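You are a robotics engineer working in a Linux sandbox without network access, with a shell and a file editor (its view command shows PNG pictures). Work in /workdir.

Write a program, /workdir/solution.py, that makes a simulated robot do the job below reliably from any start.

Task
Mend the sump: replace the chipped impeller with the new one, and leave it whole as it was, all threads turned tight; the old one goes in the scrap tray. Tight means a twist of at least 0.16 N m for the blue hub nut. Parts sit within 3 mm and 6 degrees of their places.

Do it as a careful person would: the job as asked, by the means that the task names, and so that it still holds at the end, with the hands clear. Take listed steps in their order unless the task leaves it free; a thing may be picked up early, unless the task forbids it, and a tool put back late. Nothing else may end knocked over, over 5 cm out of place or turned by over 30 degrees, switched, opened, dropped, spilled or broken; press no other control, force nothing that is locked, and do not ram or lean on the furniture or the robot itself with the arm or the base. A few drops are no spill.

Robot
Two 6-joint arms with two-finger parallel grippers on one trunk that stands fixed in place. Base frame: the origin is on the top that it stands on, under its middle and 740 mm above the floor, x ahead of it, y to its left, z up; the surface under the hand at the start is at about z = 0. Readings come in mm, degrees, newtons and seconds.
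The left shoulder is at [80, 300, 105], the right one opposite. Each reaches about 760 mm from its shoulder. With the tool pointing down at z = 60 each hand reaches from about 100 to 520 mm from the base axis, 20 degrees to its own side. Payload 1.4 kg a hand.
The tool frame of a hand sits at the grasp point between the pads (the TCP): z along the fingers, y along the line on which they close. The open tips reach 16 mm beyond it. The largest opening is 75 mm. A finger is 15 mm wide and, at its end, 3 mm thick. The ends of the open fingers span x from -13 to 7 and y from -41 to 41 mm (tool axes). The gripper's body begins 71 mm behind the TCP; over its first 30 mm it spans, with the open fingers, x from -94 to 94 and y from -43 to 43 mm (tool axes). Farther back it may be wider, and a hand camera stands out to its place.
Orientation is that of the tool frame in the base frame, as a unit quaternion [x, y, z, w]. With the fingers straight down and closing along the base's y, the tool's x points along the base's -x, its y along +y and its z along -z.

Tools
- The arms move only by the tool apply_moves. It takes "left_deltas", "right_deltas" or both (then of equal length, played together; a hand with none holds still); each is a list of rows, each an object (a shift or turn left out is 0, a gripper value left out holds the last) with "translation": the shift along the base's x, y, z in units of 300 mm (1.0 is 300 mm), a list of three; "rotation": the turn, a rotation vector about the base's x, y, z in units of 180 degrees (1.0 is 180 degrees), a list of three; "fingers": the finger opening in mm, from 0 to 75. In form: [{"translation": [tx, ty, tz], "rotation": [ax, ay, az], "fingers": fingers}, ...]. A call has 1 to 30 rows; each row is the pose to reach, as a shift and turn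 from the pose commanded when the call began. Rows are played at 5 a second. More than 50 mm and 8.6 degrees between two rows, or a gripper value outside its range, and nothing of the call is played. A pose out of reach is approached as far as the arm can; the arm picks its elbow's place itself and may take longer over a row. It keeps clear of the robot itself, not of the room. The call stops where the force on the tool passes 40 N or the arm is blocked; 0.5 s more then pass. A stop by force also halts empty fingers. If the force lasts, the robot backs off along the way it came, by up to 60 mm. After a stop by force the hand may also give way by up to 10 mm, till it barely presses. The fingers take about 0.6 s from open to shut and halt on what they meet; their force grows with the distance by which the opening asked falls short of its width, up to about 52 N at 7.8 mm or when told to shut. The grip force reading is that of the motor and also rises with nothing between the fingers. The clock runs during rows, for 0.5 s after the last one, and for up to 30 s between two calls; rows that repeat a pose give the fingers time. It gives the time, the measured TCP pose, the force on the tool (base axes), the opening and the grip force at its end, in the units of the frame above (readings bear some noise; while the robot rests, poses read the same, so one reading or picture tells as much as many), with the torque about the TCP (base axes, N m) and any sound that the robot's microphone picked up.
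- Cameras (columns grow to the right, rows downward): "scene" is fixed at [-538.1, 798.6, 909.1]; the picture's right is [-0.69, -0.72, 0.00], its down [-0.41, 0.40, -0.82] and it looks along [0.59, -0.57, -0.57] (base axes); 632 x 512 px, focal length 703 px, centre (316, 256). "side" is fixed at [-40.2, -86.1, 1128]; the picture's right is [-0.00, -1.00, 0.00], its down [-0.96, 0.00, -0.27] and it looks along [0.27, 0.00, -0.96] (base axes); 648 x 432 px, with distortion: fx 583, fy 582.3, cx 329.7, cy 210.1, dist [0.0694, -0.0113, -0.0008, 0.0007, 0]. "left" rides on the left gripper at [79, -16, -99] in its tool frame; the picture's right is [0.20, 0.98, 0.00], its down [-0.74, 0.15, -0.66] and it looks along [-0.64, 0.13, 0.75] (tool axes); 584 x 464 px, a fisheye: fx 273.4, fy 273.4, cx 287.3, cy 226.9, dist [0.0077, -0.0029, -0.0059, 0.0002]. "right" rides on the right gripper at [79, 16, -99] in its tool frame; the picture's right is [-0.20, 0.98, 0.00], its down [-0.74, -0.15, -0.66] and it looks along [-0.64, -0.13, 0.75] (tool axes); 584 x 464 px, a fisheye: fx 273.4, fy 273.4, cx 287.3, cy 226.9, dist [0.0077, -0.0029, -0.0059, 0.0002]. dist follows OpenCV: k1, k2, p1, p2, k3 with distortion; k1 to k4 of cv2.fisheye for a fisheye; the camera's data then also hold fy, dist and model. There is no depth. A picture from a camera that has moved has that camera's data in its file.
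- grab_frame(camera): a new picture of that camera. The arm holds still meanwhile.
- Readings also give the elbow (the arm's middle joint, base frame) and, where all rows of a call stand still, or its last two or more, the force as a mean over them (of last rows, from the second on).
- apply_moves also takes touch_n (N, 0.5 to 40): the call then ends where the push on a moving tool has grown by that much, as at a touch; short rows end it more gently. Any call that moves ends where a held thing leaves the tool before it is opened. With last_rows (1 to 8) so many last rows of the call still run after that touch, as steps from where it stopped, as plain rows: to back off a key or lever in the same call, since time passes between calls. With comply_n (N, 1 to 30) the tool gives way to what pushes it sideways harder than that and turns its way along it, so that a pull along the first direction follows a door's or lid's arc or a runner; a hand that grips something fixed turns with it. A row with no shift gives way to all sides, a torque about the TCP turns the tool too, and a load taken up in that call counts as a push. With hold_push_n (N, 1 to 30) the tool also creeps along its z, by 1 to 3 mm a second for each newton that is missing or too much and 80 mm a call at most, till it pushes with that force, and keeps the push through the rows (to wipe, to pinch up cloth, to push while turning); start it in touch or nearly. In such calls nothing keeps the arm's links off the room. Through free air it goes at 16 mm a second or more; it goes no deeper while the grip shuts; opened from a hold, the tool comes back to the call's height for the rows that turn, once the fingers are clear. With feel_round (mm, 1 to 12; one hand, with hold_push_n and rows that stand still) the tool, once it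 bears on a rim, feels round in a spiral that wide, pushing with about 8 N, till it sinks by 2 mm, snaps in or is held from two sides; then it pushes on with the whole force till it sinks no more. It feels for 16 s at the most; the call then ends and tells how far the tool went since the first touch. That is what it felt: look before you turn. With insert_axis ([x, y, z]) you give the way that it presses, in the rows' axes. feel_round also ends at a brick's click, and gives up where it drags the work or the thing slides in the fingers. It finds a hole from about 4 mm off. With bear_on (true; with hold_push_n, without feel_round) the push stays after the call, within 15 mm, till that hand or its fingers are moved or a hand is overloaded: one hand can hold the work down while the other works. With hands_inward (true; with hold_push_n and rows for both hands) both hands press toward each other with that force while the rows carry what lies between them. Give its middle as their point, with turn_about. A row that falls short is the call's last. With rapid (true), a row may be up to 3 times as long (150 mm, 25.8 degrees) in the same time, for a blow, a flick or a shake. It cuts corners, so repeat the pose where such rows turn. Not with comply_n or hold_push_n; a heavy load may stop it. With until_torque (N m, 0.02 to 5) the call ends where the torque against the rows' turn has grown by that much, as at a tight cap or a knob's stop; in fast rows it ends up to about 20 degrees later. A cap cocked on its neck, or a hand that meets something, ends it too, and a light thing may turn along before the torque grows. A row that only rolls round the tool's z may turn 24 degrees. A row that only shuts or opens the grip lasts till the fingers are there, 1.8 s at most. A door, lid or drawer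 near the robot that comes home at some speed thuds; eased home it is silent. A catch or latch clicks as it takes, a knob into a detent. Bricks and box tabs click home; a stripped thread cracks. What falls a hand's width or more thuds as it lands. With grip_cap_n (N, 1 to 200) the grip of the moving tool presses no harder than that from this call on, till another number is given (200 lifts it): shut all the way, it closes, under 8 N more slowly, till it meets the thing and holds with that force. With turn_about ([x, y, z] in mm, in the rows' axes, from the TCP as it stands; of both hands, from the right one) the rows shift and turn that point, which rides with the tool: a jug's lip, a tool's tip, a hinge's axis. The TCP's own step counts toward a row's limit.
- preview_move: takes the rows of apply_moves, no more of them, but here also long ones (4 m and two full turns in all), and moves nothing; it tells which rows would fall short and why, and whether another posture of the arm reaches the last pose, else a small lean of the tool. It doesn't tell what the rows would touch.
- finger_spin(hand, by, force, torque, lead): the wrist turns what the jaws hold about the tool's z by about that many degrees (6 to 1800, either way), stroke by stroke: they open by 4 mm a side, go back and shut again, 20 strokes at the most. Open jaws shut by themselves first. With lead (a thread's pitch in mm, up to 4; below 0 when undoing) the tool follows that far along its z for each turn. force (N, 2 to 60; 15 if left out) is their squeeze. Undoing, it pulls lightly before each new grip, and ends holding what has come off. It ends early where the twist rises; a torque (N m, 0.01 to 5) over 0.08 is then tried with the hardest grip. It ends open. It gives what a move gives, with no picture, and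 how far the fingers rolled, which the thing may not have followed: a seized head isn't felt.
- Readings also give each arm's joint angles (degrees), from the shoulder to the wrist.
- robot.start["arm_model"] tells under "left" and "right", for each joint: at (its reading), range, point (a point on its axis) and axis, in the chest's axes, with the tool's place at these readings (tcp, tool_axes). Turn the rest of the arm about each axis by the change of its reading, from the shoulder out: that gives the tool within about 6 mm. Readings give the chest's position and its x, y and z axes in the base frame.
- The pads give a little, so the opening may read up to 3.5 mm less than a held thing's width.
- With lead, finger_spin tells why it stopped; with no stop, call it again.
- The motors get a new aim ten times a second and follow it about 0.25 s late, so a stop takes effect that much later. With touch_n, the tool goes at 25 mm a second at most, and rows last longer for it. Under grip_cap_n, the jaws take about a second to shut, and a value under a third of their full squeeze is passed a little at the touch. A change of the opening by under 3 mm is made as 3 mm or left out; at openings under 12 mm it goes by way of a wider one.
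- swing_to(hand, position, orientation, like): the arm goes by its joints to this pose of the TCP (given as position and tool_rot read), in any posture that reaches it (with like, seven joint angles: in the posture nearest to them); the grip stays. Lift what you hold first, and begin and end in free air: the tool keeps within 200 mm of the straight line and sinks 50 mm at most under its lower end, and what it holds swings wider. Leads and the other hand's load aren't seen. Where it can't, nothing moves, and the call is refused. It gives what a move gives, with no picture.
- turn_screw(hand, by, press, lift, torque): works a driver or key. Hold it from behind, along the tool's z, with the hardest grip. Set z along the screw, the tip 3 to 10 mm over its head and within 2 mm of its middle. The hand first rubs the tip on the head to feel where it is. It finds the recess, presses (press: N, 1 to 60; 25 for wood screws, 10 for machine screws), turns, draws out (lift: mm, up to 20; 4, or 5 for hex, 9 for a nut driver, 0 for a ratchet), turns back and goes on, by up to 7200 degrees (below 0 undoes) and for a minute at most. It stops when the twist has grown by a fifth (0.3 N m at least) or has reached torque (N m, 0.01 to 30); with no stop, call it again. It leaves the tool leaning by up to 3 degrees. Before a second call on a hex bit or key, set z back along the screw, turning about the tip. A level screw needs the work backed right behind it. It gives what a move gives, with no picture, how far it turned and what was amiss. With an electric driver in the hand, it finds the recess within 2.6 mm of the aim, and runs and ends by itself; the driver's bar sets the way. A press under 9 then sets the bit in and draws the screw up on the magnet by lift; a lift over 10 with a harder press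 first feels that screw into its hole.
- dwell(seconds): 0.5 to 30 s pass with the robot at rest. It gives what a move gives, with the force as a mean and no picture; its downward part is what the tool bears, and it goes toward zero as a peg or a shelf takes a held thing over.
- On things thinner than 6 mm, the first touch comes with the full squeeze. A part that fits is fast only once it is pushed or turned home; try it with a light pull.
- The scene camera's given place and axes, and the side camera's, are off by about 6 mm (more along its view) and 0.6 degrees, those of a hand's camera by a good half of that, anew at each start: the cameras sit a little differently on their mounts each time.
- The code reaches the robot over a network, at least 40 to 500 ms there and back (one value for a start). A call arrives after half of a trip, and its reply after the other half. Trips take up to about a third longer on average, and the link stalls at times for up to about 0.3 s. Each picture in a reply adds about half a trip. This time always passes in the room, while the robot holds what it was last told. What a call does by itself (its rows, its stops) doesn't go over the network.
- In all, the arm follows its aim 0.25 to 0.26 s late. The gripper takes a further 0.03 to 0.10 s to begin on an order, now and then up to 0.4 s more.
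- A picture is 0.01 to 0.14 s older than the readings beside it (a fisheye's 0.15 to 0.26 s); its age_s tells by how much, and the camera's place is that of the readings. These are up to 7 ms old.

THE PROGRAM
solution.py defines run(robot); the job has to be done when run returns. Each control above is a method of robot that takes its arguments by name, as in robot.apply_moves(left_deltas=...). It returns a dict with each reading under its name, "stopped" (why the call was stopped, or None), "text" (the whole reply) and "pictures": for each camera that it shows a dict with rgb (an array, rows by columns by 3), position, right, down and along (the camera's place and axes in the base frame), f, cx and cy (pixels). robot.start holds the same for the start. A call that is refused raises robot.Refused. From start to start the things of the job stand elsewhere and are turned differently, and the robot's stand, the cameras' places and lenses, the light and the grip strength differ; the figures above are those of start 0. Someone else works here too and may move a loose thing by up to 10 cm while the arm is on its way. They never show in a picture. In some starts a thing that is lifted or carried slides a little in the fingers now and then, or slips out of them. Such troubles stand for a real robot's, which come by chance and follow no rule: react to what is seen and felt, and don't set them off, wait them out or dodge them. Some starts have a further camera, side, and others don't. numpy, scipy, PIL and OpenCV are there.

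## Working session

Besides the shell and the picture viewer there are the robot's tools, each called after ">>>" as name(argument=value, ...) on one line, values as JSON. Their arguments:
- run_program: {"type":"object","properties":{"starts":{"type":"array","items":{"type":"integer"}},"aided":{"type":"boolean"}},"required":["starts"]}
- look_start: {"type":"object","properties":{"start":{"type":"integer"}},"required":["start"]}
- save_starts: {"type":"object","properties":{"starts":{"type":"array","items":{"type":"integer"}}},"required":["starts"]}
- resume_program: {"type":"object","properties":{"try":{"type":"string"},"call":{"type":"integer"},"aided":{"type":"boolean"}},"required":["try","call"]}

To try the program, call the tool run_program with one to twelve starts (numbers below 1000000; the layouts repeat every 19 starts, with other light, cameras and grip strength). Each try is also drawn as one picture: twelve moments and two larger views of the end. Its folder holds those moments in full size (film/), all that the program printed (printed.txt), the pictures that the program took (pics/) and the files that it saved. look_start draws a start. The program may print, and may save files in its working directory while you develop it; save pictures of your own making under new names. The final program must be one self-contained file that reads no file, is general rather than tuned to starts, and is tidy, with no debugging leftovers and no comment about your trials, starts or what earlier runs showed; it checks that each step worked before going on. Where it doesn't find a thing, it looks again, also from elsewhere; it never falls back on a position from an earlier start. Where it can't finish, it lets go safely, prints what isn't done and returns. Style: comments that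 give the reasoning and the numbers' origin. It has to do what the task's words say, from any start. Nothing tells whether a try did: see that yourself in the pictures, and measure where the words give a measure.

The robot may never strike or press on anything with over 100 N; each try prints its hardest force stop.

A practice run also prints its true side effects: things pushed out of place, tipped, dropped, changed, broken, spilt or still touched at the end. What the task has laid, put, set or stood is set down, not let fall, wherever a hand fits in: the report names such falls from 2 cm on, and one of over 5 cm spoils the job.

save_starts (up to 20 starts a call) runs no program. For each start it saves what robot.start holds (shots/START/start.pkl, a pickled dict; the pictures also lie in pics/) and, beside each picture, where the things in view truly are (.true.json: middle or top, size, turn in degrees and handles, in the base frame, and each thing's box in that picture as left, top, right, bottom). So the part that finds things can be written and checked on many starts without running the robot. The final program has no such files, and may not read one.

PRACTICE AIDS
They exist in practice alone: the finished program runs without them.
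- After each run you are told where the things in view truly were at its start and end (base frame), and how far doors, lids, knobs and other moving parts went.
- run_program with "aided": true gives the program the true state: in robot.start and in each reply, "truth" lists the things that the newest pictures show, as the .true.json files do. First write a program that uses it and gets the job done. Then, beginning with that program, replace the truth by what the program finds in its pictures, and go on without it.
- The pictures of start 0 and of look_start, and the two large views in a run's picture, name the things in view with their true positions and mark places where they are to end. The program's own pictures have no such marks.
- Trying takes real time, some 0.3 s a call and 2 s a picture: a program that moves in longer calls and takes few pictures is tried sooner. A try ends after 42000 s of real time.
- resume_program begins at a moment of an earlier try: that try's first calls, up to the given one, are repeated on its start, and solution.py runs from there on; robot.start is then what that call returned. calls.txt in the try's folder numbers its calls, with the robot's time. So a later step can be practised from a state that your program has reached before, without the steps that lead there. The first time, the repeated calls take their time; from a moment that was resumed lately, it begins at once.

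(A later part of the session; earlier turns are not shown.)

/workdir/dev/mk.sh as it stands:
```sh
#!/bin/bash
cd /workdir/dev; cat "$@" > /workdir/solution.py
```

```bash
cd /workdir/src; cat p5_hand.py
```

```text
# ---------------------------------------------------------------------------------------------
# A hand: its calibration and its moves
# ---------------------------------------------------------------------------------------------

GRIP = 45  # firm enough that a part does not pivot between the pads when it meets the post
GAP = 14  # by so much the fingers open wider than a hub
COLUMN_RADIUS = 65  # of the robot's mast and of the arms' feet
MOST_LAG = 1.4  # degrees that a command may lead a joint: thrice its friction, or about 7 N
JOINT_STIFFNESS = np.radians([80, 80, 80, 10, 10, 10])  # N m for each degree


class Hand:
    def __init__(self, bench, name):
        self.bench, self.name = bench, name
        self.side = 1 if name == 'left' else -1
        self.chain = Chain(bench.robot.start, name)
        self.offsets = np.zeros(6)  # the true joint angles less the readings
        self.origin = np.array([280.0, 0, 0])  # the sump in the base frame: ahead, till it is seen
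        self.sightings = []
        self.aim = self.joints  # the joint angles last commanded
        self.lag = np.zeros(6)  # by how much the soft joints trail the command in free air
        self.held, self.in_hand = None, None  # a part, and its pose in the tool's frame
        self.width = 0  # of that part between the pads
        self.wood = None
        self.mount = camera_mount(name)
        self.find_mount(View(bench.robot.start['pictures'][name]))

    # Readings

    def reading(self, key):
        return np.array(self.bench.reply[f'{self.name}_{key}'], float)

    @property
    def joints(self):
        return self.reading('joint angles')[Chain.MOVING]

    @property
    def opening(self):
        return float(self.reading('grip_width'))

    @property
    def pose(self):
        return frame(-self.origin) @ self.chain.forward(self.joints + self.offsets)[0]

    @property
    def foot(self):
        return self.chain.points[0] * (1, 1, 0) - self.origin

    def polar(self, place):
        """The bearing and the distance of a place from the arm's foot."""
        return bearing_of(place - self.foot), np.hypot(*(place - self.foot)[:2])

    # Seeing

    def find_mount(self, view):
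        """The camera sits some millimetres off its place; the fingers in its picture tell how."""
        edges, eye = finger_edges(self.opening), self.mount[:3, 3]
        match = Match(view, self.mount, lambda _: [(edges, [])], np.eye(4), view.blind)
        match.seek(lattice(*[np.arange(-8, 8.1)] * 3), eye, 2.5)
        if match.fit([3, 3, 3, 0.25, 0.25, 0.25], eye, (4, 3, 2, 2)).share > 0.6:
            self.mount = inverse(match.pose) @ self.mount

    def look(self):
        """Takes a picture, and from it the pose of the held part and the hand's own."""
        self.bench.call('dwell', seconds=0.5)  # a picture is up to a quarter of a second old
        view = View(self.bench.robot.grab_frame(camera=self.name)['pictures'][self.name])
        view.mask = view.covered(view.blind, hand_solids(self.opening), inverse(self.mount))
        self.check_hold()
        if self.held:
            if self.in_hand[2, 2] < -0.8:  # its top faces the hand
                self.see_held(view)
            view.mask = view.covered(view.mask, self.held.solids,
                                     inverse(self.mount) @ self.in_hand)
        view.sighted = self.see_sump(view)
        view.eye = self.pose @ self.mount
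        if self.wood is not None:
            view.compare_with(self.wood)
        return view

    def see_held(self, view):
        """The pads centre a round hub and square it; it may still slide along them, or spin."""
        part = self.held
        spread = [3, 0.5, 3, 0.3, 3 if part.wide else 0.7, 0.01 if part.round else 3]
        height = self.held_pose[2, 3]
        post = post_solids(height + 5) if on_sump(self.held_pose) and height < POST_TOP else []
        mask = view.covered(view.mask, post, inverse(self.pose @ self.mount))
        matches = []
        pitches = (0, -4, 4, -8, 8, -12, 12, -16, 16) if part.wide else (0,)
        for turn, pitch in itertools.product((0,) if part.round else (0, -5, 5, -10, 10), pitches):
            guess = stepped(turned(self.in_hand, turn), np.r_[0, 0, 0, 0, pitch, 0], PADS)
            match = Match(view, self.mount, part.shape, guess, mask)
            match.seek(lattice(np.arange(-9, 9.1), [0], np.arange(-7, 9.1), [0], [-1.3, 0, 1.3],
                               [0] if part.round else [-2, -1, 0, 1, 2]), PADS, 2)
            matches.append(match.fit(spread, PADS))
        best = max(matches, key=lambda match: match.count * match.share)
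        if best.share > 0.5:
            self.in_hand = best.pose
            if part is self.bench.screen:
                spun = screen_spin(view, inverse(self.mount) @ best.pose, mask)
                self.in_hand = turned(best.pose, spun)

    def see_sump(self, view):
        self.calibrate()
        tool = self.pose
        match = Match(view, tool @ self.mount, self.bench.shape, np.eye(4), view.mask)
        if len(self.sightings) < 3:
            # Uncalibrated, the hand may be 6 degrees off, and the sump's place is open at first.
            rim = np.array([0, 0, RIM_TOP])
            for reach, pace in ([] if self.sightings else [(204, 6)]) + [(45, 3), (12, 2)]:
                ways = np.arange(-reach, reach + 1, pace)
                heights = [-10, 0, 10] if pace < 6 else [0]
                match.seek(lattice(ways, ways, heights), rim, 1 + pace / 2)
                if pace < 6:
                    match.seek(lattice([0], [0], [0], *[np.arange(-6, 6.1, 1.5)] * 3),
                               placed(match.pose, rim), 3)
            match.fit([15] * 3 + [3] * 3, tool[:3, 3], (10, 7, 5, 3, 2, 2))
        else:
            match.fit([3] * 3 + [0.5] * 3, tool[:3, 3], (7, 5, 3, 2, 2))
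        if match.share < 0.55 or match.count < (25 if len(self.sightings) >= 3 else 80):
            return False
        doubt = np.linalg.inv(match.weight + np.diag([1e-3] * 3 + [1e-2] * 3))
        self.sightings.append((self.joints, inverse(match.pose) @ tool, doubt))
        self.calibrate()
        return True

    def calibrate(self):
        """Fits the joints' offsets and the sump's place to the sightings.

        Fixed offsets leave errors that grow with the change of posture, so a sighting counts
        for less the more its posture differs from the present one.
        """
        prior = np.diag(1 / np.square([1.5] * 6 + [300, 300, 3]))
        for _ in range(4 if self.sightings else 0):
            normal, pull = prior.copy(), -prior @ np.r_[self.offsets, 0, 0, self.origin[2]]
            for joints, seen, doubt in self.sightings:
                pose, slope = self.chain.forward(joints + self.offsets)
                error = step(frame(-self.origin) @ pose, seen)
                slope = np.hstack([slope, -np.eye(6, 3)])
                apart = np.linalg.norm((joints - self.joints) * [1, 1, 1, 1, 1, 0.5])
                noise = np.repeat([0.15 + 0.03 * apart, 0.04 + 0.005 * apart], 3)
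                weight = np.linalg.inv(doubt + np.diag(noise ** 2))
                normal += slope.T @ weight @ slope
                pull += slope.T @ weight @ error
            change = np.linalg.solve(normal, pull)
            self.offsets, self.origin = self.offsets + change[:6], self.origin + change[6:]

    # Reach

    def joints_for(self, pose, margin=3):
        """The readings at which the hand has a pose; None if a joint would be near its end."""
        joints = self.chain.backward(frame(self.origin) @ pose)
        if joints is None:
            return None
        joints = joints - self.offsets
        low, high = self.chain.limits.T
        return joints if np.all((joints > low + margin) & (joints < high - margin)) else None

    def leaning(self, pose):
        """The pose, leaning outward as little as it must: the wrist cannot point down up high."""
        across = heading(self.polar(pose[:3, 3])[0] - 90)
        for lean in range(0, 40, 2):
            leaned = stepped(pose, np.r_[0, 0, 0, across * lean])
            if self.joints_for(leaned, 2) is not None:
                return leaned
        return None

    def from_robot(self, points):
        """How far points are from the mast and the arms' feet. The robot guards only its hands."""
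        foot = self.chain.points[0, :2]
        columns = np.array([foot, (0, 0), foot * (1, -1)]) - self.origin[:2]
        return np.linalg.norm(points[:, None, :2] - columns, axis=-1).min(1) - COLUMN_RADIUS

    def allows(self, route, *poses):
        """Whether the robot finds a route, and then these poses, clear of its own body."""
        if route is None:
            return False
        poses = route[::-3][::-1] + [self.leaning(pose) for pose in poses]
        if any(pose is None for pose in poses):
            return False
        rows = self.rows([self.aim_at(pose) for pose in poses[-30:]])
        reply = self.bench.robot.preview_move(**{f'{self.name}_deltas': rows})
        return 'fall short' not in reply['text']

    # Moving

    def rows(self, aims):
        start = self.chain.forward(self.aim)[0]
        steps = [step(start, self.chain.forward(aim)[0]) for aim in aims]
        return [{'translation': list(by[:3] / 300), 'rotation': list(by[3:] / 180)} for by in steps]

    def play(self, aims, pace=35, fingers=None, **options):
        """Commands the joints through these angles, by at most pace mm and 7.5 degrees a row."""
        fine = [self.aim]
        low, high = self.chain.limits.T
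        for aim in np.clip(aims, low + 0.3, high - 0.3):
            by = step(*(self.chain.forward(joints)[0] for joints in (fine[-1], aim)))
            count = 1 + int(max(np.linalg.norm(by[:3]) / pace, np.linalg.norm(by[3:]) / 7.5))
            fine += list(np.linspace(fine[-1], aim, count + 1)[1:])
        for first in range(1, len(fine), 30):
            chunk = fine[first:first + 30]
            rows = self.rows(chunk)
            if fingers is not None:
                rows = [dict(row, fingers=fingers) for row in rows]
            reply = self.bench.call('apply_moves', **{f'{self.name}_deltas': rows}, **options)
            stopped, short = reply['stopped'], 'out of reach' in reply['text']
            # After a stop or at the end of its reach the robot aims at where it is.
            self.aim = self.joints if stopped or short else chunk[-1]
            self.check_hold()
            if stopped and 'torque' in stopped and 'until_torque' in options:
                return False
            if stopped or short and np.abs(chunk[-1] - self.aim).max() > 2 * MOST_LAG:
                raise Mishap(f'the {self.name} hand was stopped')
        return True

    def aim_at(self, pose):
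        joints = None if pose is None else self.joints_for(pose, 0.5)
        if joints is None:
            raise Mishap(f'a place is beyond the {self.name} hand')
        return joints

    def follow(self, poses, **options):
        return self.play([self.aim_at(pose) + self.lag for pose in poses], **options)

    def slide(self, goal, pace=15, **options):
        """Moves in a straight line."""
        start = self.pose
        by = step(start, goal)
        shares = np.linspace(0, 1, 2 + int(np.linalg.norm(by[:3]) / pace))[1:]
        self.follow([self.leaning(stepped(start, by * share)) for share in shares], **options)

    def settle(self, goal, tolerance):
        """Nudges the hand in free air till it is level with the goal within the tolerance."""
        goal = self.leaning(goal)
        wanted = self.aim_at(goal)
        for _ in range(8):
            error = step(self.pose, goal)
            if np.hypot(*error[:2]) < tolerance and abs(error[2]) < 1.5:
                self.lag = np.clip(self.aim - self.joints, -MOST_LAG / 2, MOST_LAG / 2)
                return
            lead = self.aim - wanted + 0.7 * (wanted - self.joints)
            self.play([wanted + np.clip(lead, -MOST_LAG, MOST_LAG)])

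    def route(self, start, goal, part=None, in_hand=None):
        """Poses that lead round the arm's foot from start to goal, over whatever is in the way."""
        (bearing, out), (end_bearing, end_out) = self.polar(start[:3, 3]), self.polar(goal[:3, 3])
        swing = end_bearing - bearing
        roll, end_roll = wrapped(yaw_of(start) - bearing), wrapped(yaw_of(goal) - end_bearing)
        turn = swing + end_roll - roll
        # What is left of the turn is the change of tilt, taken in the tool's own axes.
        tilting = Rotation.from_matrix((spin(z=turn) @ start[:3, :3]).T @ goal[:3, :3]).as_rotvec()
        length = np.hypot(np.radians(swing) * max(out, end_out), end_out - out)
        points = hand_points(self.opening)
        carried = placed(in_hand, np.vstack([part.underside, part.corners])) if part else points[:1]
        points = np.vstack([points, carried])
        # What has been pushed close to the robot may still be taken away from there.
        nearest = min(self.from_robot(placed(start, carried)).min() - 8, 0)

        def at(share, height):
            place = self.foot + heading(bearing + swing * share) * (out + (end_out - out) * share)
            axes = spin(z=turn * share) @ start[:3, :3] @ spin(*np.degrees(tilting) * share)
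            return self.leaning(frame((*place[:2], height), axes))

        def clear(pose):
            where = placed(pose, points)
            return where[:, 2].min() > CLUTTER_TOP and self.bench.room(where, [part]).min() > 8

        shares = np.linspace(0, 1, 2 + int(max(length / 22, abs(turn) / 7)))
        heights = []
        for share in shares:
            height = start[2, 3] + (goal[2, 3] - start[2, 3]) * share
            while (pose := at(share, height)) is not None and not clear(pose):
                height += 6
            if pose is None or self.from_robot(placed(pose, carried)).min() < nearest:
                return None
            heights.append(height)
        # The arm cuts corners, so it climbs two steps early and sinks two steps late.
        return [at(share, max(heights[max(k - 2, 0):k + 3])) for k, share in enumerate(shares)]

    def travel(self, goal, fingers=None):
        poses = self.route(self.pose, goal, self.held, self.in_hand)
        if poses is None:
            raise Mishap(f'the {self.name} hand finds no clear way')
        self.lag = np.zeros(6)  # it is mostly friction, and so holds only nearby
        self.follow(poses + [self.leaning(goal)], fingers=fingers)

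    def press(self, start, force):
        """Pushes up or down on what is held fast, from the command start at which it rested.

        The joints are springs. Each is wound up by its share of the force, so that the wrist
        puts no bending on the part, as a command that is merely shifted would.
        """
        lever = np.degrees(self.chain.forward(self.joints)[1][2]) / 1000
        self.play([start + force * lever / JOINT_STIFFNESS], pace=6)

    def relax(self):
        """Takes the command back to where the hand is, so that it stays put when it lets go."""
        self.play([self.joints + self.lag])

    def lower(self, goal):
        """Sinks to about the goal till something stops it, and tells how far above it that was.

        Friction drowns a light touch in the force reading; the hand's falling behind shows it.
        """
        for depth in (5, 9, 13):
            self.slide(raised(goal, -depth), pace=8)
            height = step(goal, self.pose)[2]
            if height + depth > 3.5:
                break
        return height

    def feel_in(self, goal):
        """Rubs the held part on what it stands on, in a spiral, till it drops over it.

        The command lies 7 mm deeper, for a push of about 3 N. Friction keeps the part up to 5 mm
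        inside the commanded circle.
        """
        start = self.pose
        middle = frame((*goal[:2, 3], start[2, 3] - 7), goal[:3, :3])
        spiral = np.linspace(1, 9, 224)[:, None] * heading(45 * np.arange(224))
        for asides in np.split(spiral, 16):
            self.follow([self.leaning(frame(aside) @ middle) for aside in asides])
            if step(start, self.pose)[2] < -3:
                return True
        return False

    def comes_up(self):
        """Pulls upward with some 4 N, and tells whether the held part follows."""
        self.relax()
        start, rest = self.pose, self.aim
        self.follow([self.leaning(raised(start, 11))])
        if step(start, self.pose)[2] > 5:
            return True
        self.play([rest])
        return False

    # Gripping

    def set_fingers(self, opening, force=GRIP):
        self.play([self.aim] * 2, fingers=opening, grip_cap_n=force)

    def take(self, part, force=GRIP, width=None):
        self.width = width or part.hub
        self.set_fingers(0, force)
        if abs(self.opening - self.width) > 2.5:
            self.set_fingers(self.width + GAP)
            raise Mishap(f'the fingers missed the {part.name}')
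        # The pads have centred the hub between them.
        in_hand = inverse(self.pose) @ part.pose
        in_hand[1, 3] -= placed(in_hand, np.array([0, 0, part.grip_height]))[1]
        self.held, self.in_hand, part.state = part, in_hand, 'held'

    def let_go(self, state):
        part, pose = self.held, self.held_pose
        part.pose, part.state, self.held = upright(pose[:3, 3], yaw_of(pose)), state, None
        self.set_fingers(self.width + GAP)

    def check_hold(self):
        """Fingers that have lost their part run shut, or onto the post."""
        part = self.held
        if part and (self.opening < 0.7 * self.width or 'left the tool' in self.bench.reply['text']):
            self.let_go('lost')
            raise Mishap(f'the {part.name} slipped out of the {self.name} hand')

    def backed(self, distance):
        """The tool's pose, that far back along its fingers."""
        return self.pose @ frame((0, 0, -distance))

    def carrying(self, pose):
        """The tool's pose at which the held part has this pose."""
        return pose @ inverse(self.in_hand)

    @property
    def held_pose(self):
        return self.pose @ self.in_hand
```

```bash
cd /workdir/src; cat p7_job.py
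```

```text
# ---------------------------------------------------------------------------------------------
# The job
# ---------------------------------------------------------------------------------------------

PITCH = 1.75  # of the nut's thread
NUT_GRIP = 26  # the pads then slip at about 0.5 N m, which spares the thread
TIGHT = 0.42  # N m as read: the 0.16 asked for, up to 0.15 of the wrist's friction, and a reserve
MISHAPS = 20  # so many steps may go wrong before the job is given up


class Job:
    def __init__(self, robot):
        self.bench = Bench(robot)
        self.hands = [Hand(self.bench, name) for name in ('left', 'right')]
        self.planner = Planner(self.bench, self.hands)
        self.begun = self.tight = self.done = False
        self.undone = 0  # the nut's turn from where it was tight

    # What comes next

    def left_to_do(self):
        """The parts that are not yet where they are to end, in the order of their steps."""
        bench = self.bench
        order = [bench.old, bench.new, bench.screen, bench.arm, bench.nut]
        while order and order[0].state == ('scrapped' if order[0] is bench.old else 'seated'):
            if order.pop(0) is bench.nut and not self.tight:
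                return [bench.nut]
        return order

    def advance(self):
        """Takes the next step. The state of things alone tells which, also after a mishap."""
        bench, to_do = self.bench, self.left_to_do()
        full = [hand for hand in self.hands if hand.held]
        lost = [part for part in bench.parts if part.state == 'lost']
        fallen = [part for part in bench.parts if part.state == 'fallen']
        in_the_way = [part for part in to_do[1:] if part.aboard]
        if not self.begun:
            self.begin()
        elif full:
            self.empty(full[0])
        elif lost:
            self.search(lost[0])
        elif fallen:
            self.retrieve(fallen[0])
        elif in_the_way:
            self.take_off(in_the_way[-1])
        elif not to_do:
            self.finish()
        elif to_do[0] is bench.old:
            self.scrap(bench.old)
        else:
            self.put_on(to_do[0])

    # Looking round

    def lookout(self, hand, bearing=-15, out=220, roll=0):
        """A pose high over the bench, by default the hand's rest. Angles count inward."""
        bearing, roll = -hand.side * bearing, -hand.side * roll
        return pointing(hand.foot + heading(bearing) * out + (0, 0, 185), bearing + roll)

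    def make_way(self, but=None):
        for hand in self.hands:
            rest = self.lookout(hand)
            if hand is not but and np.linalg.norm(step(hand.pose, rest)[:3]) > 30:
                hand.travel(rest)

    def look_at(self, place, hand=None):
        """A view of a place from high above, by the nearer hand unless one is named."""
        hand = hand or min(self.hands, key=lambda hand: hand.polar(place)[1])
        self.make_way(hand)
        bearing, out = hand.polar(place)
        for farthest, roll in itertools.product((400, 300, 140), (0, -45, 45)):
            spot = hand.foot + heading(bearing) * np.clip(out - 30, 140, farthest) + (0, 0, 175)
            pose = pointing(spot, bearing + roll)
            if hand.allows(hand.route(hand.pose, pose, hand.held, hand.in_hand)):
                hand.travel(pose)
                break
        return hand.look()

    def look_round(self, place):
        """Views of a place from three sides; the camera stands 8 cm off the hand's axis."""
        hand = min(self.hands, key=lambda hand: hand.polar(place)[1])
        self.make_way(hand)
        bearing, out = hand.polar(place)
        spot, views = hand.foot + heading(bearing) * np.clip(out, 160, 420) + (0, 0, 175), []
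        for roll in -70, 0, 70:
            if hand.allows(hand.route(hand.pose, pointing(spot, bearing + roll))):
                hand.travel(pointing(spot, bearing + roll), fingers=75)
                views.append(hand.look())
        return views or [self.look_at(place)]

    def survey(self):
        """Both hands look all over the bench. This calibrates them, too."""
        views = []
        for hand in self.hands:
            self.make_way(hand)
            seen = []
            for post in (10, 260, 25), (50, 250, 0), (85, 190, -35), (30, 180, -40), (-15, 220, 0):
                hand.travel(self.lookout(hand, *post), fingers=75)
                view = hand.look()
                seen += [view] if view.sighted or len(hand.sightings) >= 3 else []
            if len(hand.sightings) < 3:
                raise Mishap(f'the {hand.name} hand has not seen the sump')
            hand.wood = wood_in(seen)
            for view in seen:
                view.compare_with(hand.wood)
            views += seen
        self.bench.chart(views, untouched=not self.begun)
        for part in self.bench.parts:
            sought = part.state == 'lost' and (part is self.bench.tray or not self.begun)
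            if sought or part.state == 'loose' and not part.aboard:
                if not self.bench.find(part, views):
                    part.state = 'lost'
        return views

    def begin(self):
        for hand in self.hands:
            hand.slide(self.lookout(hand), pace=30)
        self.survey()
        self.planner.find_berths()
        self.begun = True

    def search(self, part):
        """Finds a part that is not where it was: it may have been moved, or have fallen."""
        bench = self.bench
        for hand in self.hands:
            self.withdraw(hand)
        for reach in 200, 500:
            views = self.look_round(part.pose[:3, 3]) if reach == 200 else self.survey()
            if part is bench.old and any(map(bench.in_tray, views)):
                part.state = 'scrapped'
            elif part is bench.tray:
                bench.find(part, views, within=reach)
            else:
                self.hunt(part, views, reach)
            if part.state != 'lost':
                return
        raise GiveUp(f'the {part.name} is nowhere to be seen')

    def hunt(self, part, views, reach):
        """Looks closer where these views seem to show a part, which may lie in any way."""
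        bench = self.bench
        for guess in Hunt(bench, part, views).guesses(reach)[:3]:
            if Hunt(bench, part, self.look_round(guess.pose[:3, 3])).confirm(guess.pose):
                level = upright(part.pose[:3, 3], bearing_of(part.pose[:3, 0]))
                bench.mark(part.distance(MAP, level) < 12, True)  # it is no longer unknown
                # A small part's slant is seen to 10 degrees, but a bare table leaves it none.
                if (slant_of(part.pose) < (3 if part.wide else 20) and part.pose[2, 3] < 5
                        and bench.room(placed(level, part.underside) * (1, 1, 0), [part]).min() > 0):
                    part.pose, part.state = level, 'loose'
                return

    def locate(self, part, view):
        """Takes the pose of a part that is at rest from a close view."""
        if part.state == 'fallen':
            found = part.hunt.update(view)
        elif not part.aboard:
            found = self.bench.find(part, [view], within=130)
        elif found := (pose := self.bench.inspect(part, view)) is not None:
            off = step(part.seat, pose)
            if part.state == 'seated' and part is not self.bench.nut and off[2] < 3:
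                pose = upright(part.seat[:3, 3], yaw_of(pose))  # its seat holds it truer than that
            part.pose = pose
        if not found:
            part.state = 'lost'
            raise Mishap(f'the {part.name} is not where it was')

    # Taking and setting down

    def plan(self, part, goal):
        """A way to take a part to the goal, else to any place; with a margin if there is one."""
        self.make_way()
        for hand in self.hands:  # the robot judges a way with the fingers as they stand
            hand.set_fingers(part.hub + GAP)
        for margin in MARGIN, 0:
            way = goal is not None and self.planner.carry(part, [(0, goal)], margin)
            if way := way or self.planner.carry(part, self.planner.places_for(part), margin):
                return way
        if part.state == 'loose':  # a hand that leans further may still get at it
            part.state, part.hunt = 'fallen', Hunt(self.bench, part, [])
        raise Mishap(f'neither hand can take the {part.name} from above')

    def reach_for(self, part, goal):
        """Brings open fingers round a part's hub, ready to take it to the goal (or any place)."""
        for _ in range(4):
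            way, before = self.plan(part, goal), part.pose
            hand = way.hand
            hand.travel(self.planner.hover(part, way.grip))
            self.locate(part, hand.look())
            change, tool = step(before, part.pose), part.pose @ inverse(way.grip)
            if (np.linalg.norm(change[:3]) < 15 and np.linalg.norm(change[3:]) < 10
                    and hand.allows([], tool)):
                hand.slide(raised(tool, 25))
                hand.settle(raised(tool, 20), 2)
                hand.slide(tool)
                hand.settle(tool, 0.8)
                return way
        raise Mishap(f'the {part.name} does not stay in one place')

    def retrieve(self, part):
        """Takes a fallen part as it lies; it is then set down on bare table like any other."""
        self.make_way()
        for hand in self.hands:
            hand.set_fingers(part.hub + GAP)
        for _ in range(4):
            way, before = self.planner.pinch(part), part.pose
            if way is None:
                over = [other for other in self.bench.stack if other.state == 'seated']
                if not over:
                    raise GiveUp(f'neither hand can get at the {part.name}')
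                return self.take_off(over[0])
            hand = way.hand
            self.make_way(hand)
            hand.travel(before @ inverse(way.grip) @ frame((0, 0, -60)), fingers=way.width + GAP)
            self.locate(part, hand.look())
            change = step(before @ part.hunt.middle, part.pose @ part.hunt.middle)
            if np.linalg.norm(change[:3]) < 12 and slant_of(inverse(before) @ part.pose) < 20:
                # The grip was checked for room as it leaned, so only its place is mended.
                tool = frame(change[:3]) @ before @ inverse(way.grip)
                for back, tolerance in (25, 2), (0, 1):
                    hand.slide(tool @ frame((0, 0, -back)))
                    hand.settle(tool @ frame((0, 0, -back)), tolerance)
                return hand.take(part, width=way.width)
        raise Mishap(f'the {part.name} does not stay in one place')

    def pick_up(self, part, way):
        hand = way.hand
        if part.state != 'seated':
            hand.take(part)
        elif part is self.bench.nut:
            self.undo_nut(way._replace(goal=part.pose))
        else:
            hand.take(part)
            if not part.wide:
                self.pull_off(hand)
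        self.lift(hand)

    def pull_off(self, hand):
        """An impeller is a push fit, which takes 5 to about 25 N."""
        rest, start = hand.aim, hand.pose
        for force in range(6, 40, 3):
            hand.press(rest, force)
            if step(start, hand.pose)[2] > 6:
                return hand.relax()
        raise Mishap(f'the {hand.held.name} does not come off')

    def lift(self, hand):
        part, pose = hand.held, hand.held_pose
        top = raised(hand.pose, self.planner.lift_from(part, pose))
        hand.slide(top, pace=10)
        hand.settle(top, 2)
        if step(hand.pose, top)[2] > 4:
            raise Mishap(f'the {part.name} sticks')
        hand.look()

    def set_down(self, hand, pose, state):
        part = hand.held
        hand.travel(raised(hand.carrying(pose), 50))
        hand.look()
        hand.slide(raised(hand.carrying(pose), 16))
        hand.settle(raised(hand.carrying(pose), 12), 3)
        if hand.lower(hand.carrying(pose)) > 9:
            self.bench.mark(part.distance(MAP, pose) < 0, False)
            raise Mishap(f'something is in the way of the {part.name}')
        hand.relax()
        hand.let_go(state)
        if slant_of(hand.pose) < 150:  # a finger may be under the part
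            hand.slide(hand.backed(35))
        hand.slide(raised(hand.pose, 65))

    def park(self, hand, pose):
        part = hand.held
        if slant_of(pose) > 1:  # it will tip over, nearer to upright than it lay before
            self.set_down(hand, pose, 'lost')
            raise Mishap(f'the {part.name} had to be set down aslant')
        self.set_down(hand, pose, 'loose')
        self.locate(part, hand.look())

    def empty(self, hand):
        """Frees a hand after a mishap. What is fast stays; else it is set down on bare table."""
        part = hand.held
        if on_sump(hand.held_pose) and self.planner.lift_from(part, hand.held_pose) > 3:
            if not hand.comes_up():
                home = part is self.bench.nut or step(part.seat, hand.held_pose)[2] < 3
                hand.let_go('seated' if home else 'loose')
                return self.withdraw(hand)
        self.lift(hand)
        self.park(hand, self.planner.drop_off(hand))

    def withdraw(self, hand):
        """Takes the open hand straight up, over the sump's height."""
        if hand.pose[2, 3] < 160:
            hand.slide(raised(hand.pose, 165 - hand.pose[2, 3]))

    # The nut

    def stroke(self, way, start, end, lift=0):
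        """The tool's poses as it turns the nut, at the height that the nut now has.

        The angles count from the way's goal, which is the strokes' anticlockwise end.
        """
        height = POST_TOP + self.undone * PITCH / 360 + lift
        angles = np.linspace(start, end, 2 + int(abs(end - start) / 7.6))[1:]
        return [upright((0, 0, height), yaw_of(way.goal) + angle) @ inverse(way.grip)
                for angle in angles]

    def regrip(self, way, start, end, force):
        """Turns the open hand back, and takes the nut anew."""
        poses = self.stroke(way, start, end)
        way.hand.follow(poses)
        way.hand.settle(poses[-1], 1.2)
        self.bench.nut.pose = poses[-1] @ way.grip
        way.hand.take(self.bench.nut, force)

    def undo_nut(self, way):
        hand, self.tight = way.hand, False
        while self.undone < 3600:  # the stud has under seven turns of thread
            self.regrip(way, 0, -STROKE, GRIP)
            self.undone += STROKE
            turn = self.stroke(way, -STROKE, 0)
            # Towards the stroke's end the hand pulls, so that a free nut comes up at once.
            pulls = np.linspace(0, 10, len(turn))
            hand.follow([raised(pose, pull) for pose, pull in zip(turn, pulls)])
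            if step(turn[-1], hand.pose)[2] > 6:
                return
            hand.follow(turn[-1:])
            hand.let_go('seated')
        raise GiveUp('the nut does not come off')

    def start_nut(self, hand, goal):
        """Sets the nut on the stud and gives it a stroke; True if the thread has taken it."""
        hand.lower(hand.carrying(goal))
        hand.relax()
        hand.set_fingers(0, NUT_GRIP)
        self.undone = (goal[2, 3] - POST_TOP) * 360 / PITCH - STROKE
        way = Carry(hand, hand.in_hand, goal)
        hand.follow(self.stroke(way, 0, -STROKE, -4))
        if not hand.comes_up():
            return True
        hand.follow(self.stroke(way, -STROKE, 0, 12))
        hand.set_fingers(0)
        return False

    def tighten_nut(self, way, start):
        """Screws the nut down; the open hand stands at the angle start of its stroke."""
        hand = way.hand
        while self.undone > -600:
            self.regrip(way, start, 0, NUT_GRIP)
            self.undone -= STROKE
            turn, start = self.stroke(way, 0, -STROKE, -2), -STROKE
            twist = 0
            if not hand.follow(turn, until_torque=0.12):
                # The twist has begun to rise: on by 3 degrees at a time, to the thread's stop.
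                for angle in np.arange(wrapped(yaw_of(hand.pose) - yaw_of(turn[-1])), 0, -3):
                    hand.follow([upright((0, 0, 0), angle) @ turn[-1]])
                    if (twist := abs(hand.reading('torque')[2])) > TIGHT:
                        hand.relax()
                        break
            hand.let_go('seated')
            if twist > TIGHT:
                return
        raise Mishap('the nut does not draw tight')

    # Fitting the other parts

    def slip_on(self, hand, goal):
        """Lowers the held part over its post or shaft; False if it stands on top of that."""
        part = hand.held
        stands = hand.lower(hand.carrying(raised(goal, -5))) > 3
        if stands and not hand.feel_in(hand.carrying(goal)):
            return False
        if hand.lower(hand.carrying(upright(part.seat[:3, 3], yaw_of(goal)))) > 6:
            raise Mishap(f'the {part.name} sticks on its way down')
        return True

    def snap_on(self, hand, goal):
        """Presses the impeller onto its shaft; True if it then withstands a light pull."""
        if not self.slip_on(hand, goal):
            return False
        hand.relax()
        rest = hand.aim
        for force in range(6, 31, 3):
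            hand.press(rest, -force)
            if self.bench.heard('snap'):
                break
        hand.play([rest])
        return not hand.comes_up()

    def fit(self, hand, yaw):
        """Brings the held part over its seat, lines it up by sight, and puts it home."""
        part, bench = hand.held, self.bench
        mouth, put_home = {bench.nut: (STUD_TOP - 1, self.start_nut),
                           bench.new: (SHAFT_TOP, self.snap_on)}.get(part, (POST_TOP, self.slip_on))
        entry = upright((*part.seat[:2, 3], mouth), yaw)
        top = raised(entry, max(self.planner.lift_from(part, entry), 14))
        hand.travel(hand.carrying(raised(top, 4)))
        hand.look()
        hand.settle(hand.carrying(top), 2)
        # The holes leave 0.7 mm of play, and the pictures are about as good as that.
        for aside in [np.zeros(3)] * 2 + list(1.5 * heading(np.arange(0, 360, 120))):
            goal = frame(aside) @ entry
            hand.slide(hand.carrying(raised(goal, 10)), pace=8)
            hand.settle(hand.carrying(raised(goal, 8)), 1)
            hand.look()
            for height in 8, 5, 2.5:
                hand.settle(hand.carrying(raised(goal, height)), 0.4)
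            if put_home(hand, goal):
                hand.relax()
                return hand.let_go('seated')
        raise Mishap(f'the {part.name} does not go home')

    # The steps

    def take_off(self, part):
        berth = self.planner.berths.get(part)
        # Something may have been put there in the meantime.
        if berth is not None and not self.bench.is_free(part, berth, self.look_at(berth[:3, 3])):
            self.make_way()
            self.planner.find_berths()
            raise Mishap(f'the place for the {part.name} is taken')
        way = self.reach_for(part, berth)
        self.pick_up(part, way)
        self.planner.berths.pop(part, None)
        self.park(way.hand, way.goal)

    def fetch(self, part, goal):
        """Picks a part up for its goal. If no hand reaches both, it is first moved nearer."""
        way = self.reach_for(part, goal)
        self.pick_up(part, way)
        if np.linalg.norm(step(way.goal, goal)[:3]) > 1:
            self.park(way.hand, way.goal)
            raise Mishap(f'the {part.name} had to be set down on the way')
        return way

    def scrap(self, part):
        bench = self.bench
        way = self.fetch(part, raised(bench.tray.pose, 4))
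        hand = way.hand
        self.locate(bench.tray, self.look_at(bench.tray.pose[:3, 3], hand))
        self.set_down(hand, upright((*bench.tray.pose[:2, 3], 4), yaw_of(way.goal)), 'scrapped')
        if not bench.in_tray(hand.look()):
            part.state = 'lost'
            raise Mishap(f'the {part.name} is not in the tray')

    def put_on(self, part):
        nut = self.bench.nut
        if part is nut and nut.state == 'seated':  # on its thread, but not yet tight
            way = self.reach_for(nut, nut.seat)
            self.tighten_nut(way._replace(goal=nut.pose), 0)
        else:
            way = self.fetch(part, part.seat)
            self.fit(way.hand, yaw_of(way.goal))
            if part is nut:
                self.tighten_nut(way, -STROKE)
        self.withdraw(way.hand)
        self.locate(part, way.hand.look())
        off = step(part.seat, part.pose)
        # The task allows 3 mm and 6 degrees. The spray arm is the same after half a turn.
        if off[2] > 2.5 or not part.round and abs(wrapped(2 * off[5])) / 2 > 5:
            if part is nut:  # tight too early: it is cocked on its thread
                return self.take_off(nut)
            part.state = 'loose'
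            raise Mishap(f'the {part.name} does not sit as it did')
        self.tight = part is nut

    def finish(self):
        self.make_way()
        self.done = True

    def stand_down(self):
        """Frees the hands and takes them clear, as far as that can be done."""
        for hand in self.hands:
            for way_out in self.empty, self.unload:
                with contextlib.suppress(Mishap, GiveUp, self.bench.robot.Refused):
                    if hand.held:
                        way_out(hand)
        with contextlib.suppress(Mishap, self.bench.robot.Refused):
            self.make_way()

    def unload(self, hand):
        """Sets the held part down on whatever lies straight under it."""
        while hand.held_pose[2, 3] > 0 and hand.lower(raised(hand.pose, -8)) < 0:
            pass
        hand.relax()
        hand.let_go('loose')
        self.withdraw(hand)


def run(robot):
    job = Job(robot)
    for _ in range(MISHAPS):
        try:
            while not job.done:
                job.advance()
            print('The sump is mended.')
            return
        except (Mishap, robot.Refused) as mishap:
            print(f'Trying again: {mishap}.')
        except Exception as reason:  # whatever it is, nothing may stay in the hands
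            print(f'Giving up: {reason}.')
            break
    job.stand_down()
    print('Not in its place, or not fast:', ', '.join(part.name for part in job.left_to_do()))
```

```bash
cd /workdir/src; cat dev.py d_rec.py; cat ../dev/hunt.py; cat ../dev/st.sh; cat mk.sh
```

```text
# ---- development hooks (not part of the final program) ----
import pickle, time, traceback
np.set_printoptions(suppress=True, linewidth=250, precision=2)
_log = open('log.txt', 'w', buffering=1)
def log(*a): print(*a, file=_log)
_moves = []
_t0 = time.time(); _previews = [0]
class _Kill(Exception): pass
def _guard():
    if time.time() - _t0 > 4200 or _previews[0] > 2500: raise _Kill('dev guard')
_call = Bench.call
def _logged_call(self, control, **kw):
    r = _call(self, control, **kw); self.ncall = getattr(self, 'ncall', 0) + 1
    extra = [l for l in r['text'].split('\n') if not (l.startswith(('left_', 'right_', 'chest', 't:', 'head pan', 'stops so far')) or 'joints allow' in l)]
    if extra: log('   !!', r['t'], [e.split('; the commanded')[0].split('(the readings')[0] for e in extra])
    _guard()
    return r
Bench.call = _logged_call
_play = Hand.play
def _logged_play(self, aims, *a, **kw):
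    q0, a0 = self.joints, self.aim
    try: return _play(self, aims, *a, **kw)
    finally:
        import sys
        f = sys._getframe(1); names = []
        while f and len(names) < 3:
            if not f.f_code.co_name.startswith(('_', '<', 'follow')): names.append(f.f_code.co_name)
            f = f.f_back
        T = self.pose; r = self.bench.reply
        hp = (T @ self.in_hand) if self.held else None
        tr = [(t['centre'], t['yaw'], t['tilt']) for t in r.get('truth') or [] if self.held and 'centre' in t and t['name'].endswith(self.held.name)]
        log(f"{r['t']:.0f}", self.name[0], '<'.join(names), T[:3, 3].round(1), f'yaw {yaw_of(T):.0f} tilt {180-slant_of(T):.1f}', 'F', self.reading('wrist_force'), 'T', self.reading('torque'), 'w', self.opening,
            '' if hp is None else f'part {hp[:3,3].round(1)} sl {slant_of(hp):.1f}', *tr)
        _moves.append(dict(hand=self.name, t=r['t'], by=names, q0=q0, a0=a0, aims=np.array(aims), aim=self.aim, q=self.joints, F=self.reading('wrist_force'), T=self.reading('torque'), p=self.reading('position'), held=self.held and self.held.name, stopped=r['stopped']))
Hand.play = _logged_play
_fit = Match.fit
_fits = []
def _logged_fit(self, *a, **kw):
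    p0 = self.pose; _fit(self, *a, **kw)
    _fits.append(f'{getattr(self.shape, "__name__", "?")}:{self.share:.2f}/{self.count} d{step(p0, self.pose).round(1)}'); return self
Match.fit = _logged_fit
_vinit = View.__init__
def _v(self, pic): _vinit(self, pic); self.pic = pic
View.__init__ = _v
_look = Hand.look; _n = [0]
def _logged_look(self):
    _n[0] += 1; before = dict(offsets=self.offsets.copy(), origin=self.origin.copy(), in_hand=self.in_hand, n=len(self.sightings))
    if _fits: log('     fits', *_fits); _fits.clear()
    v = _look(self)
    pic = dict(v.pic); pic['rgb'] = cv2.imencode('.png', np.asarray(pic['rgb']))[1]
    pickle.dump(dict(pic=pic, hand=self.name, q=self.joints, w=self.opening, mount=self.mount, eye=v.eye, before=before, offsets=self.offsets, origin=self.origin, sighted=v.sighted,
                     sighting=self.sightings[-1] if v.sighted else None, held=self.held and self.held.name, in_hand=self.in_hand, wood=self.wood, truth=self.bench.reply.get('truth'),
                     parts={p.name: (p.state, p.pose) for p in self.bench.parts}), open(f'look_{_n[0]:03d}.pkl', 'wb'))
    log(f'  LOOK {_n[0]}', self.name[0], v.sighted, *_fits, 'S', self.origin.round(1), '' if not self.held else f'inhand {self.in_hand[:3,3].round(1)}'); _fits.clear()
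    return v
Hand.look = _logged_look
_run = run
def run(robot):
    t0 = time.time()
    try: _run(robot)
    except Exception: log(traceback.format_exc()); print(traceback.format_exc()[-600:])
    pickle.dump((_moves, {k: robot.start[k] for k in ('arm_model', 'chest position', 'chest axes') if k in robot.start}), open('moves.pkl', 'wb'))
    log('real', time.time() - t0, 'cpu', time.process_time())
_carry = Planner.carry
def _logged_carry(self, part, goals, *a):
    t = time.process_time(); w = _carry(self, part, goals, *a)
    if w is None: log('  PLAN', part.name, None); return w
    T0, T1 = part.pose @ inverse(w.grip), w.goal @ inverse(w.grip)
    log('  PLAN', part.name, w.hand.name, 'from', part.pose[:3, 3].round(), 'to', w.goal[:3, 3].round(), f'yaws {yaw_of(T0):.0f} {yaw_of(T1):.0f} tilt {180 - slant_of(T0):.0f} cpu {time.process_time() - t:.1f}', *a)
    return w
Planner.carry = _logged_carry
_find = Bench.find
def _logged_find(self, part, views, **kw):
    ok = _find(self, part, views, **kw); log('  FIND', part.name, ok, part.pose[:3, 3].round(1), f'yaw {yaw_of(part.pose):.1f}', *_fits[-2:]); _fits.clear(); return ok
Bench.find = _logged_find
_allows = Hand.allows
def _logged_allows(self, route, *poses):
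    _previews[0] += 1; _guard(); ok = _allows(self, route, *poses)
    pose = poses[0] if poses else route and route[-1]
    if not ok: log('  refused', self.name, None if pose is None else (pose[:3, 3].round(), f'yaw {yaw_of(pose):.0f} tilt {180-slant_of(pose):.0f}'), 'no route' if route is None else '')
    return ok
Hand.allows = _logged_allows
_inspect = Bench.inspect
def _logged_inspect(self, part, view):
    n = len(_fits); p = _inspect(self, part, view); best = max(_fits[n:], key=lambda f: int(f.split('/')[1].split()[0])); del _fits[n:]
    log('  INSPECT', part.name, None if p is None else step(part.seat, p).round(1), best); return p
Bench.inspect = _logged_inspect
_see_held = Hand.see_held
def _logged_see_held(self, view):
    n = len(_fits); ok = _see_held(self, view); best = max(_fits[n:], key=lambda f: int(f.split('/')[1].split()[0])); _fits[n:] = [best]; return ok
Hand.see_held = _logged_see_held
def _traced(name):
    f = getattr(Job, name)
    def g(self, *a, **kw):
        log(f"STEP {self.bench.reply['t']:.0f} c{getattr(self.bench, 'ncall', 0)}", name, *[x.name for x in a if hasattr(x, 'name')])
        r = f(self, *a, **kw)
        if name in ('snap_on', 'slip_on', 'start_nut'): log('STEP   ->', r)
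        return r
    setattr(Job, name, g)
for _name in 'begin empty search take_off scrap put_on finish snap_on slip_on start_nut tighten_nut stand_down'.split(): _traced(_name)
_advance = Job.advance
def _logged_advance(self):
    _dump(self)
    try: _advance(self)
    except Exception as e: log(f"STEP {self.bench.reply['t']:.0f} !!!!", type(e).__name__, e); raise
Job.advance = _logged_advance

_feel = Hand.feel_in
def _logged_feel(self, goal):
    log('STEP   feel'); r = _feel(self, goal); log('STEP   feel ->', r); return r
Hand.feel_in = _logged_feel
def _dump(job):
    b = job.bench
    if not job.begun: pickle.dump(dict(b.robot.start), open('start.pkl', 'wb')); return
    pickle.dump(dict(job={k: v for k, v in vars(job).items() if isinstance(v, (bool, int, float, str))},
        bench={k: np.float32(v) if v.dtype == float else v for k, v in vars(b).items() if isinstance(v, np.ndarray)}, parts={p.name: (p.state, p.pose) for p in b.parts},
        berths={p.name: v for p, v in job.planner.berths.items()},
        hands=[{k: (v.name if isinstance(v, Part) else v) for k, v in vars(h).items() if k not in ('bench', 'chain')} for h in job.hands]), open(f"state_{b.reply['t']:.0f}.pkl", 'wb'))
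def _restore(job, run, t):
    s = pickle.load(open(f'/workdir/runs/{run}/state_{t}.pkl', 'rb')); b = job.bench; named = {p.name: p for p in b.parts}
    vars(job).update(s['job']); vars(b).update(s['bench'])
    for n, (st, pose) in s['parts'].items(): named[n].state, named[n].pose = st, pose
    job.planner.berths = {named[n]: v for n, v in s['berths'].items()}
    for h, d in zip(job.hands, s['hands']): vars(h).update(d); h.held = named.get(d['held'])
RESUME = None
_init = Job.__init__
def _resumed_init(self, robot):
    if not RESUME: return _init(self, robot)
    class R:
        start = pickle.load(open(f'/workdir/runs/{RESUME[0]}/start.pkl', 'rb'))
    _init(self, R); self.bench.robot, self.bench.reply = robot, robot.start; _restore(self, *RESUME)
Job.__init__ = _resumed_init

# ---- dev: the whole job, but the fingers open once or twice in mid-carry (aided, for the truth in the log) ----
def _truth(bench, part):
    return [(np.round(t['centre'] - bench.S), t['yaw'], t['tilt']) for t in bench.reply.get('truth') or [] if 'centre' in t and t['name'].endswith(part.name)]
_travel = Hand.travel; _plan = {}
def _dropping(self, goal, fingers=None):
    b, part = self.bench, self.held
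    if not _plan:
        rng = _plan['rng'] = np.random.default_rng(int(abs(np.sum(b.robot.start['left_position'])) * 1000) + SEED)
        _plan['left'] = {p.name: int(rng.random() < CHANCE[p.name]) for p in b.parts[:5]}
        _plan['skip'] = {p.name: int(rng.integers(0, 2)) * (p is not b.old and p is not b.new) for p in b.parts[:5]}
        b.S = np.array([t for t in b.robot.start['truth'] if 'screen' in t['name']][0]['centre']) * (1, 1, 0)
    if part and _plan['left'][part.name]:
        route = self.route(self.pose, goal, part, self.in_hand)
        if route and len(route) > 4:
            _plan['skip'][part.name] -= 1
            if _plan['skip'][part.name] < 0:
                _plan['left'][part.name] -= 1; rng = _plan['rng']
                n = int(rng.integers(1, len(route))); self.lag = np.zeros(6)
                aims = [self.aim_at(p) for p in route[:n + 1]][-25:]
                pose = route[n - 1] @ self.in_hand
                if rng.random() < TUMBLE and (tipped := self.joints_for(raised(route[n], 20) @ frame(axes=spin(x=rng.choice([-1, 1]) * rng.uniform(35, 50))))) is not None and part is not b.screen:
                    self.follow(route[:n + 1] + [self.leaning(raised(route[n], 20))]); self.play([tipped]); aims = [tipped] * 2
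                rows = self.rows(aims)
                for row in rows[-2:]: row['fingers'] = self.width + 8
                self.held = None; b.call('apply_moves', **{f'{self.name}_deltas': rows}); self.aim = aims[-1] if not b.reply['stopped'] else self.joints
                part.pose, part.state = upright(pose[:3, 3], yaw_of(pose)), 'lost'; self.set_fingers(self.width + GAP)
                log('STEP DROP', part.name, 'from', pose[:3, 3].round())
                raise Mishap(f'dev dropped the {part.name}')
    return _travel(self, goal, fingers)
Hand.travel = _dropping
_round = Job.look_round
def _logged_round(self, place):
    first = _n[0] + 1; views = _round(self, place)
    lost = [p for p in self.bench.parts if p.state == 'lost']
    log('STEP   ROUND', lost[0].name, 'looks', first, _n[0], 'truth', _truth(self.bench, lost[0])); return views
Job.look_round = _logged_round
def _said(cls, name, say):
    f = getattr(cls, name)
    def g(self, *a):
        n = len(_fits); r = f(self, *a); del _fits[n:]; log('STEP  ', name, say(self, r)); return r
    setattr(cls, name, g)
def _pose(p): return f'{placed(p, np.array([0, 0, 10.])).round()} sl {slant_of(p):.0f}'
_said(Hunt, 'guesses', lambda h, r: [f'{l.merit:.0f} {l.share:.2f} {_pose(l.pose)}' for l in r[:3]])
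_said(Hunt, 'confirm', lambda h, r: (r, _pose(h.part.pose)))
_said(Hunt, 'update', lambda h, r: (r, _pose(h.part.pose), _truth(h.bench, h.part)))
_said(Planner, 'pinch', lambda p, w: w and f'{w.hand.name} w {w.width} phi {180 - slant_of(w.grip):.0f}')
_said(Planner, 'drop_off', lambda p, g: _pose(g))
_traced('retrieve')
SEED, TUMBLE = 0, 0.6
CHANCE = {'hub nut': 0.8, 'spray arm': 0.8, 'filter screen': 0.4, 'chipped impeller': 0.5, 'new impeller': 0.7}
exec(open('/workdir/dev/drops.py').read())
class FR: start={}
B=Bench(FR); PARTS={p.name:p for p in B.parts}
def views_of(files):
    vs=[load_view(f) for f in files]
    for v in vs: v.compare_with(v.wood)
    for n,(st,pose) in vs[0].e['parts'].items(): PARTS[n].state,PARTS[n].pose=st,pose
    sts=glob.glob(os.path.dirname(files[0])+'/state_*.pkl')
    B.far_edge=pickle.load(open(sts[0],'rb'))['bench']['far_edge'] if sts else np.full(len(MAP_Y),1e3)
    return vs
def mid(p): return placed(p,np.array([0,0,10.]))
#!/bin/bash
# dev/st.sh RUN [first [count]]: the STEP lines from the first drop or slip on
grep '^STEP' /workdir/runs/$1/log.txt | sed -n '/DROP\|!!!!/,$p' | sed 's/^STEP *//; s/  */ /g; s/\[ /[/g; s/\.\([] ,]\)/\1/g; s/array//g; s/Mishap //' | tail -n +${2:-1} | head -${3:-40} | cut -c1-210
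#!/bin/bash
cd /workdir/src; cat p[0-9]*.py "$@" > /workdir/solution.py; python3 -m py_compile /workdir/solution.py
```

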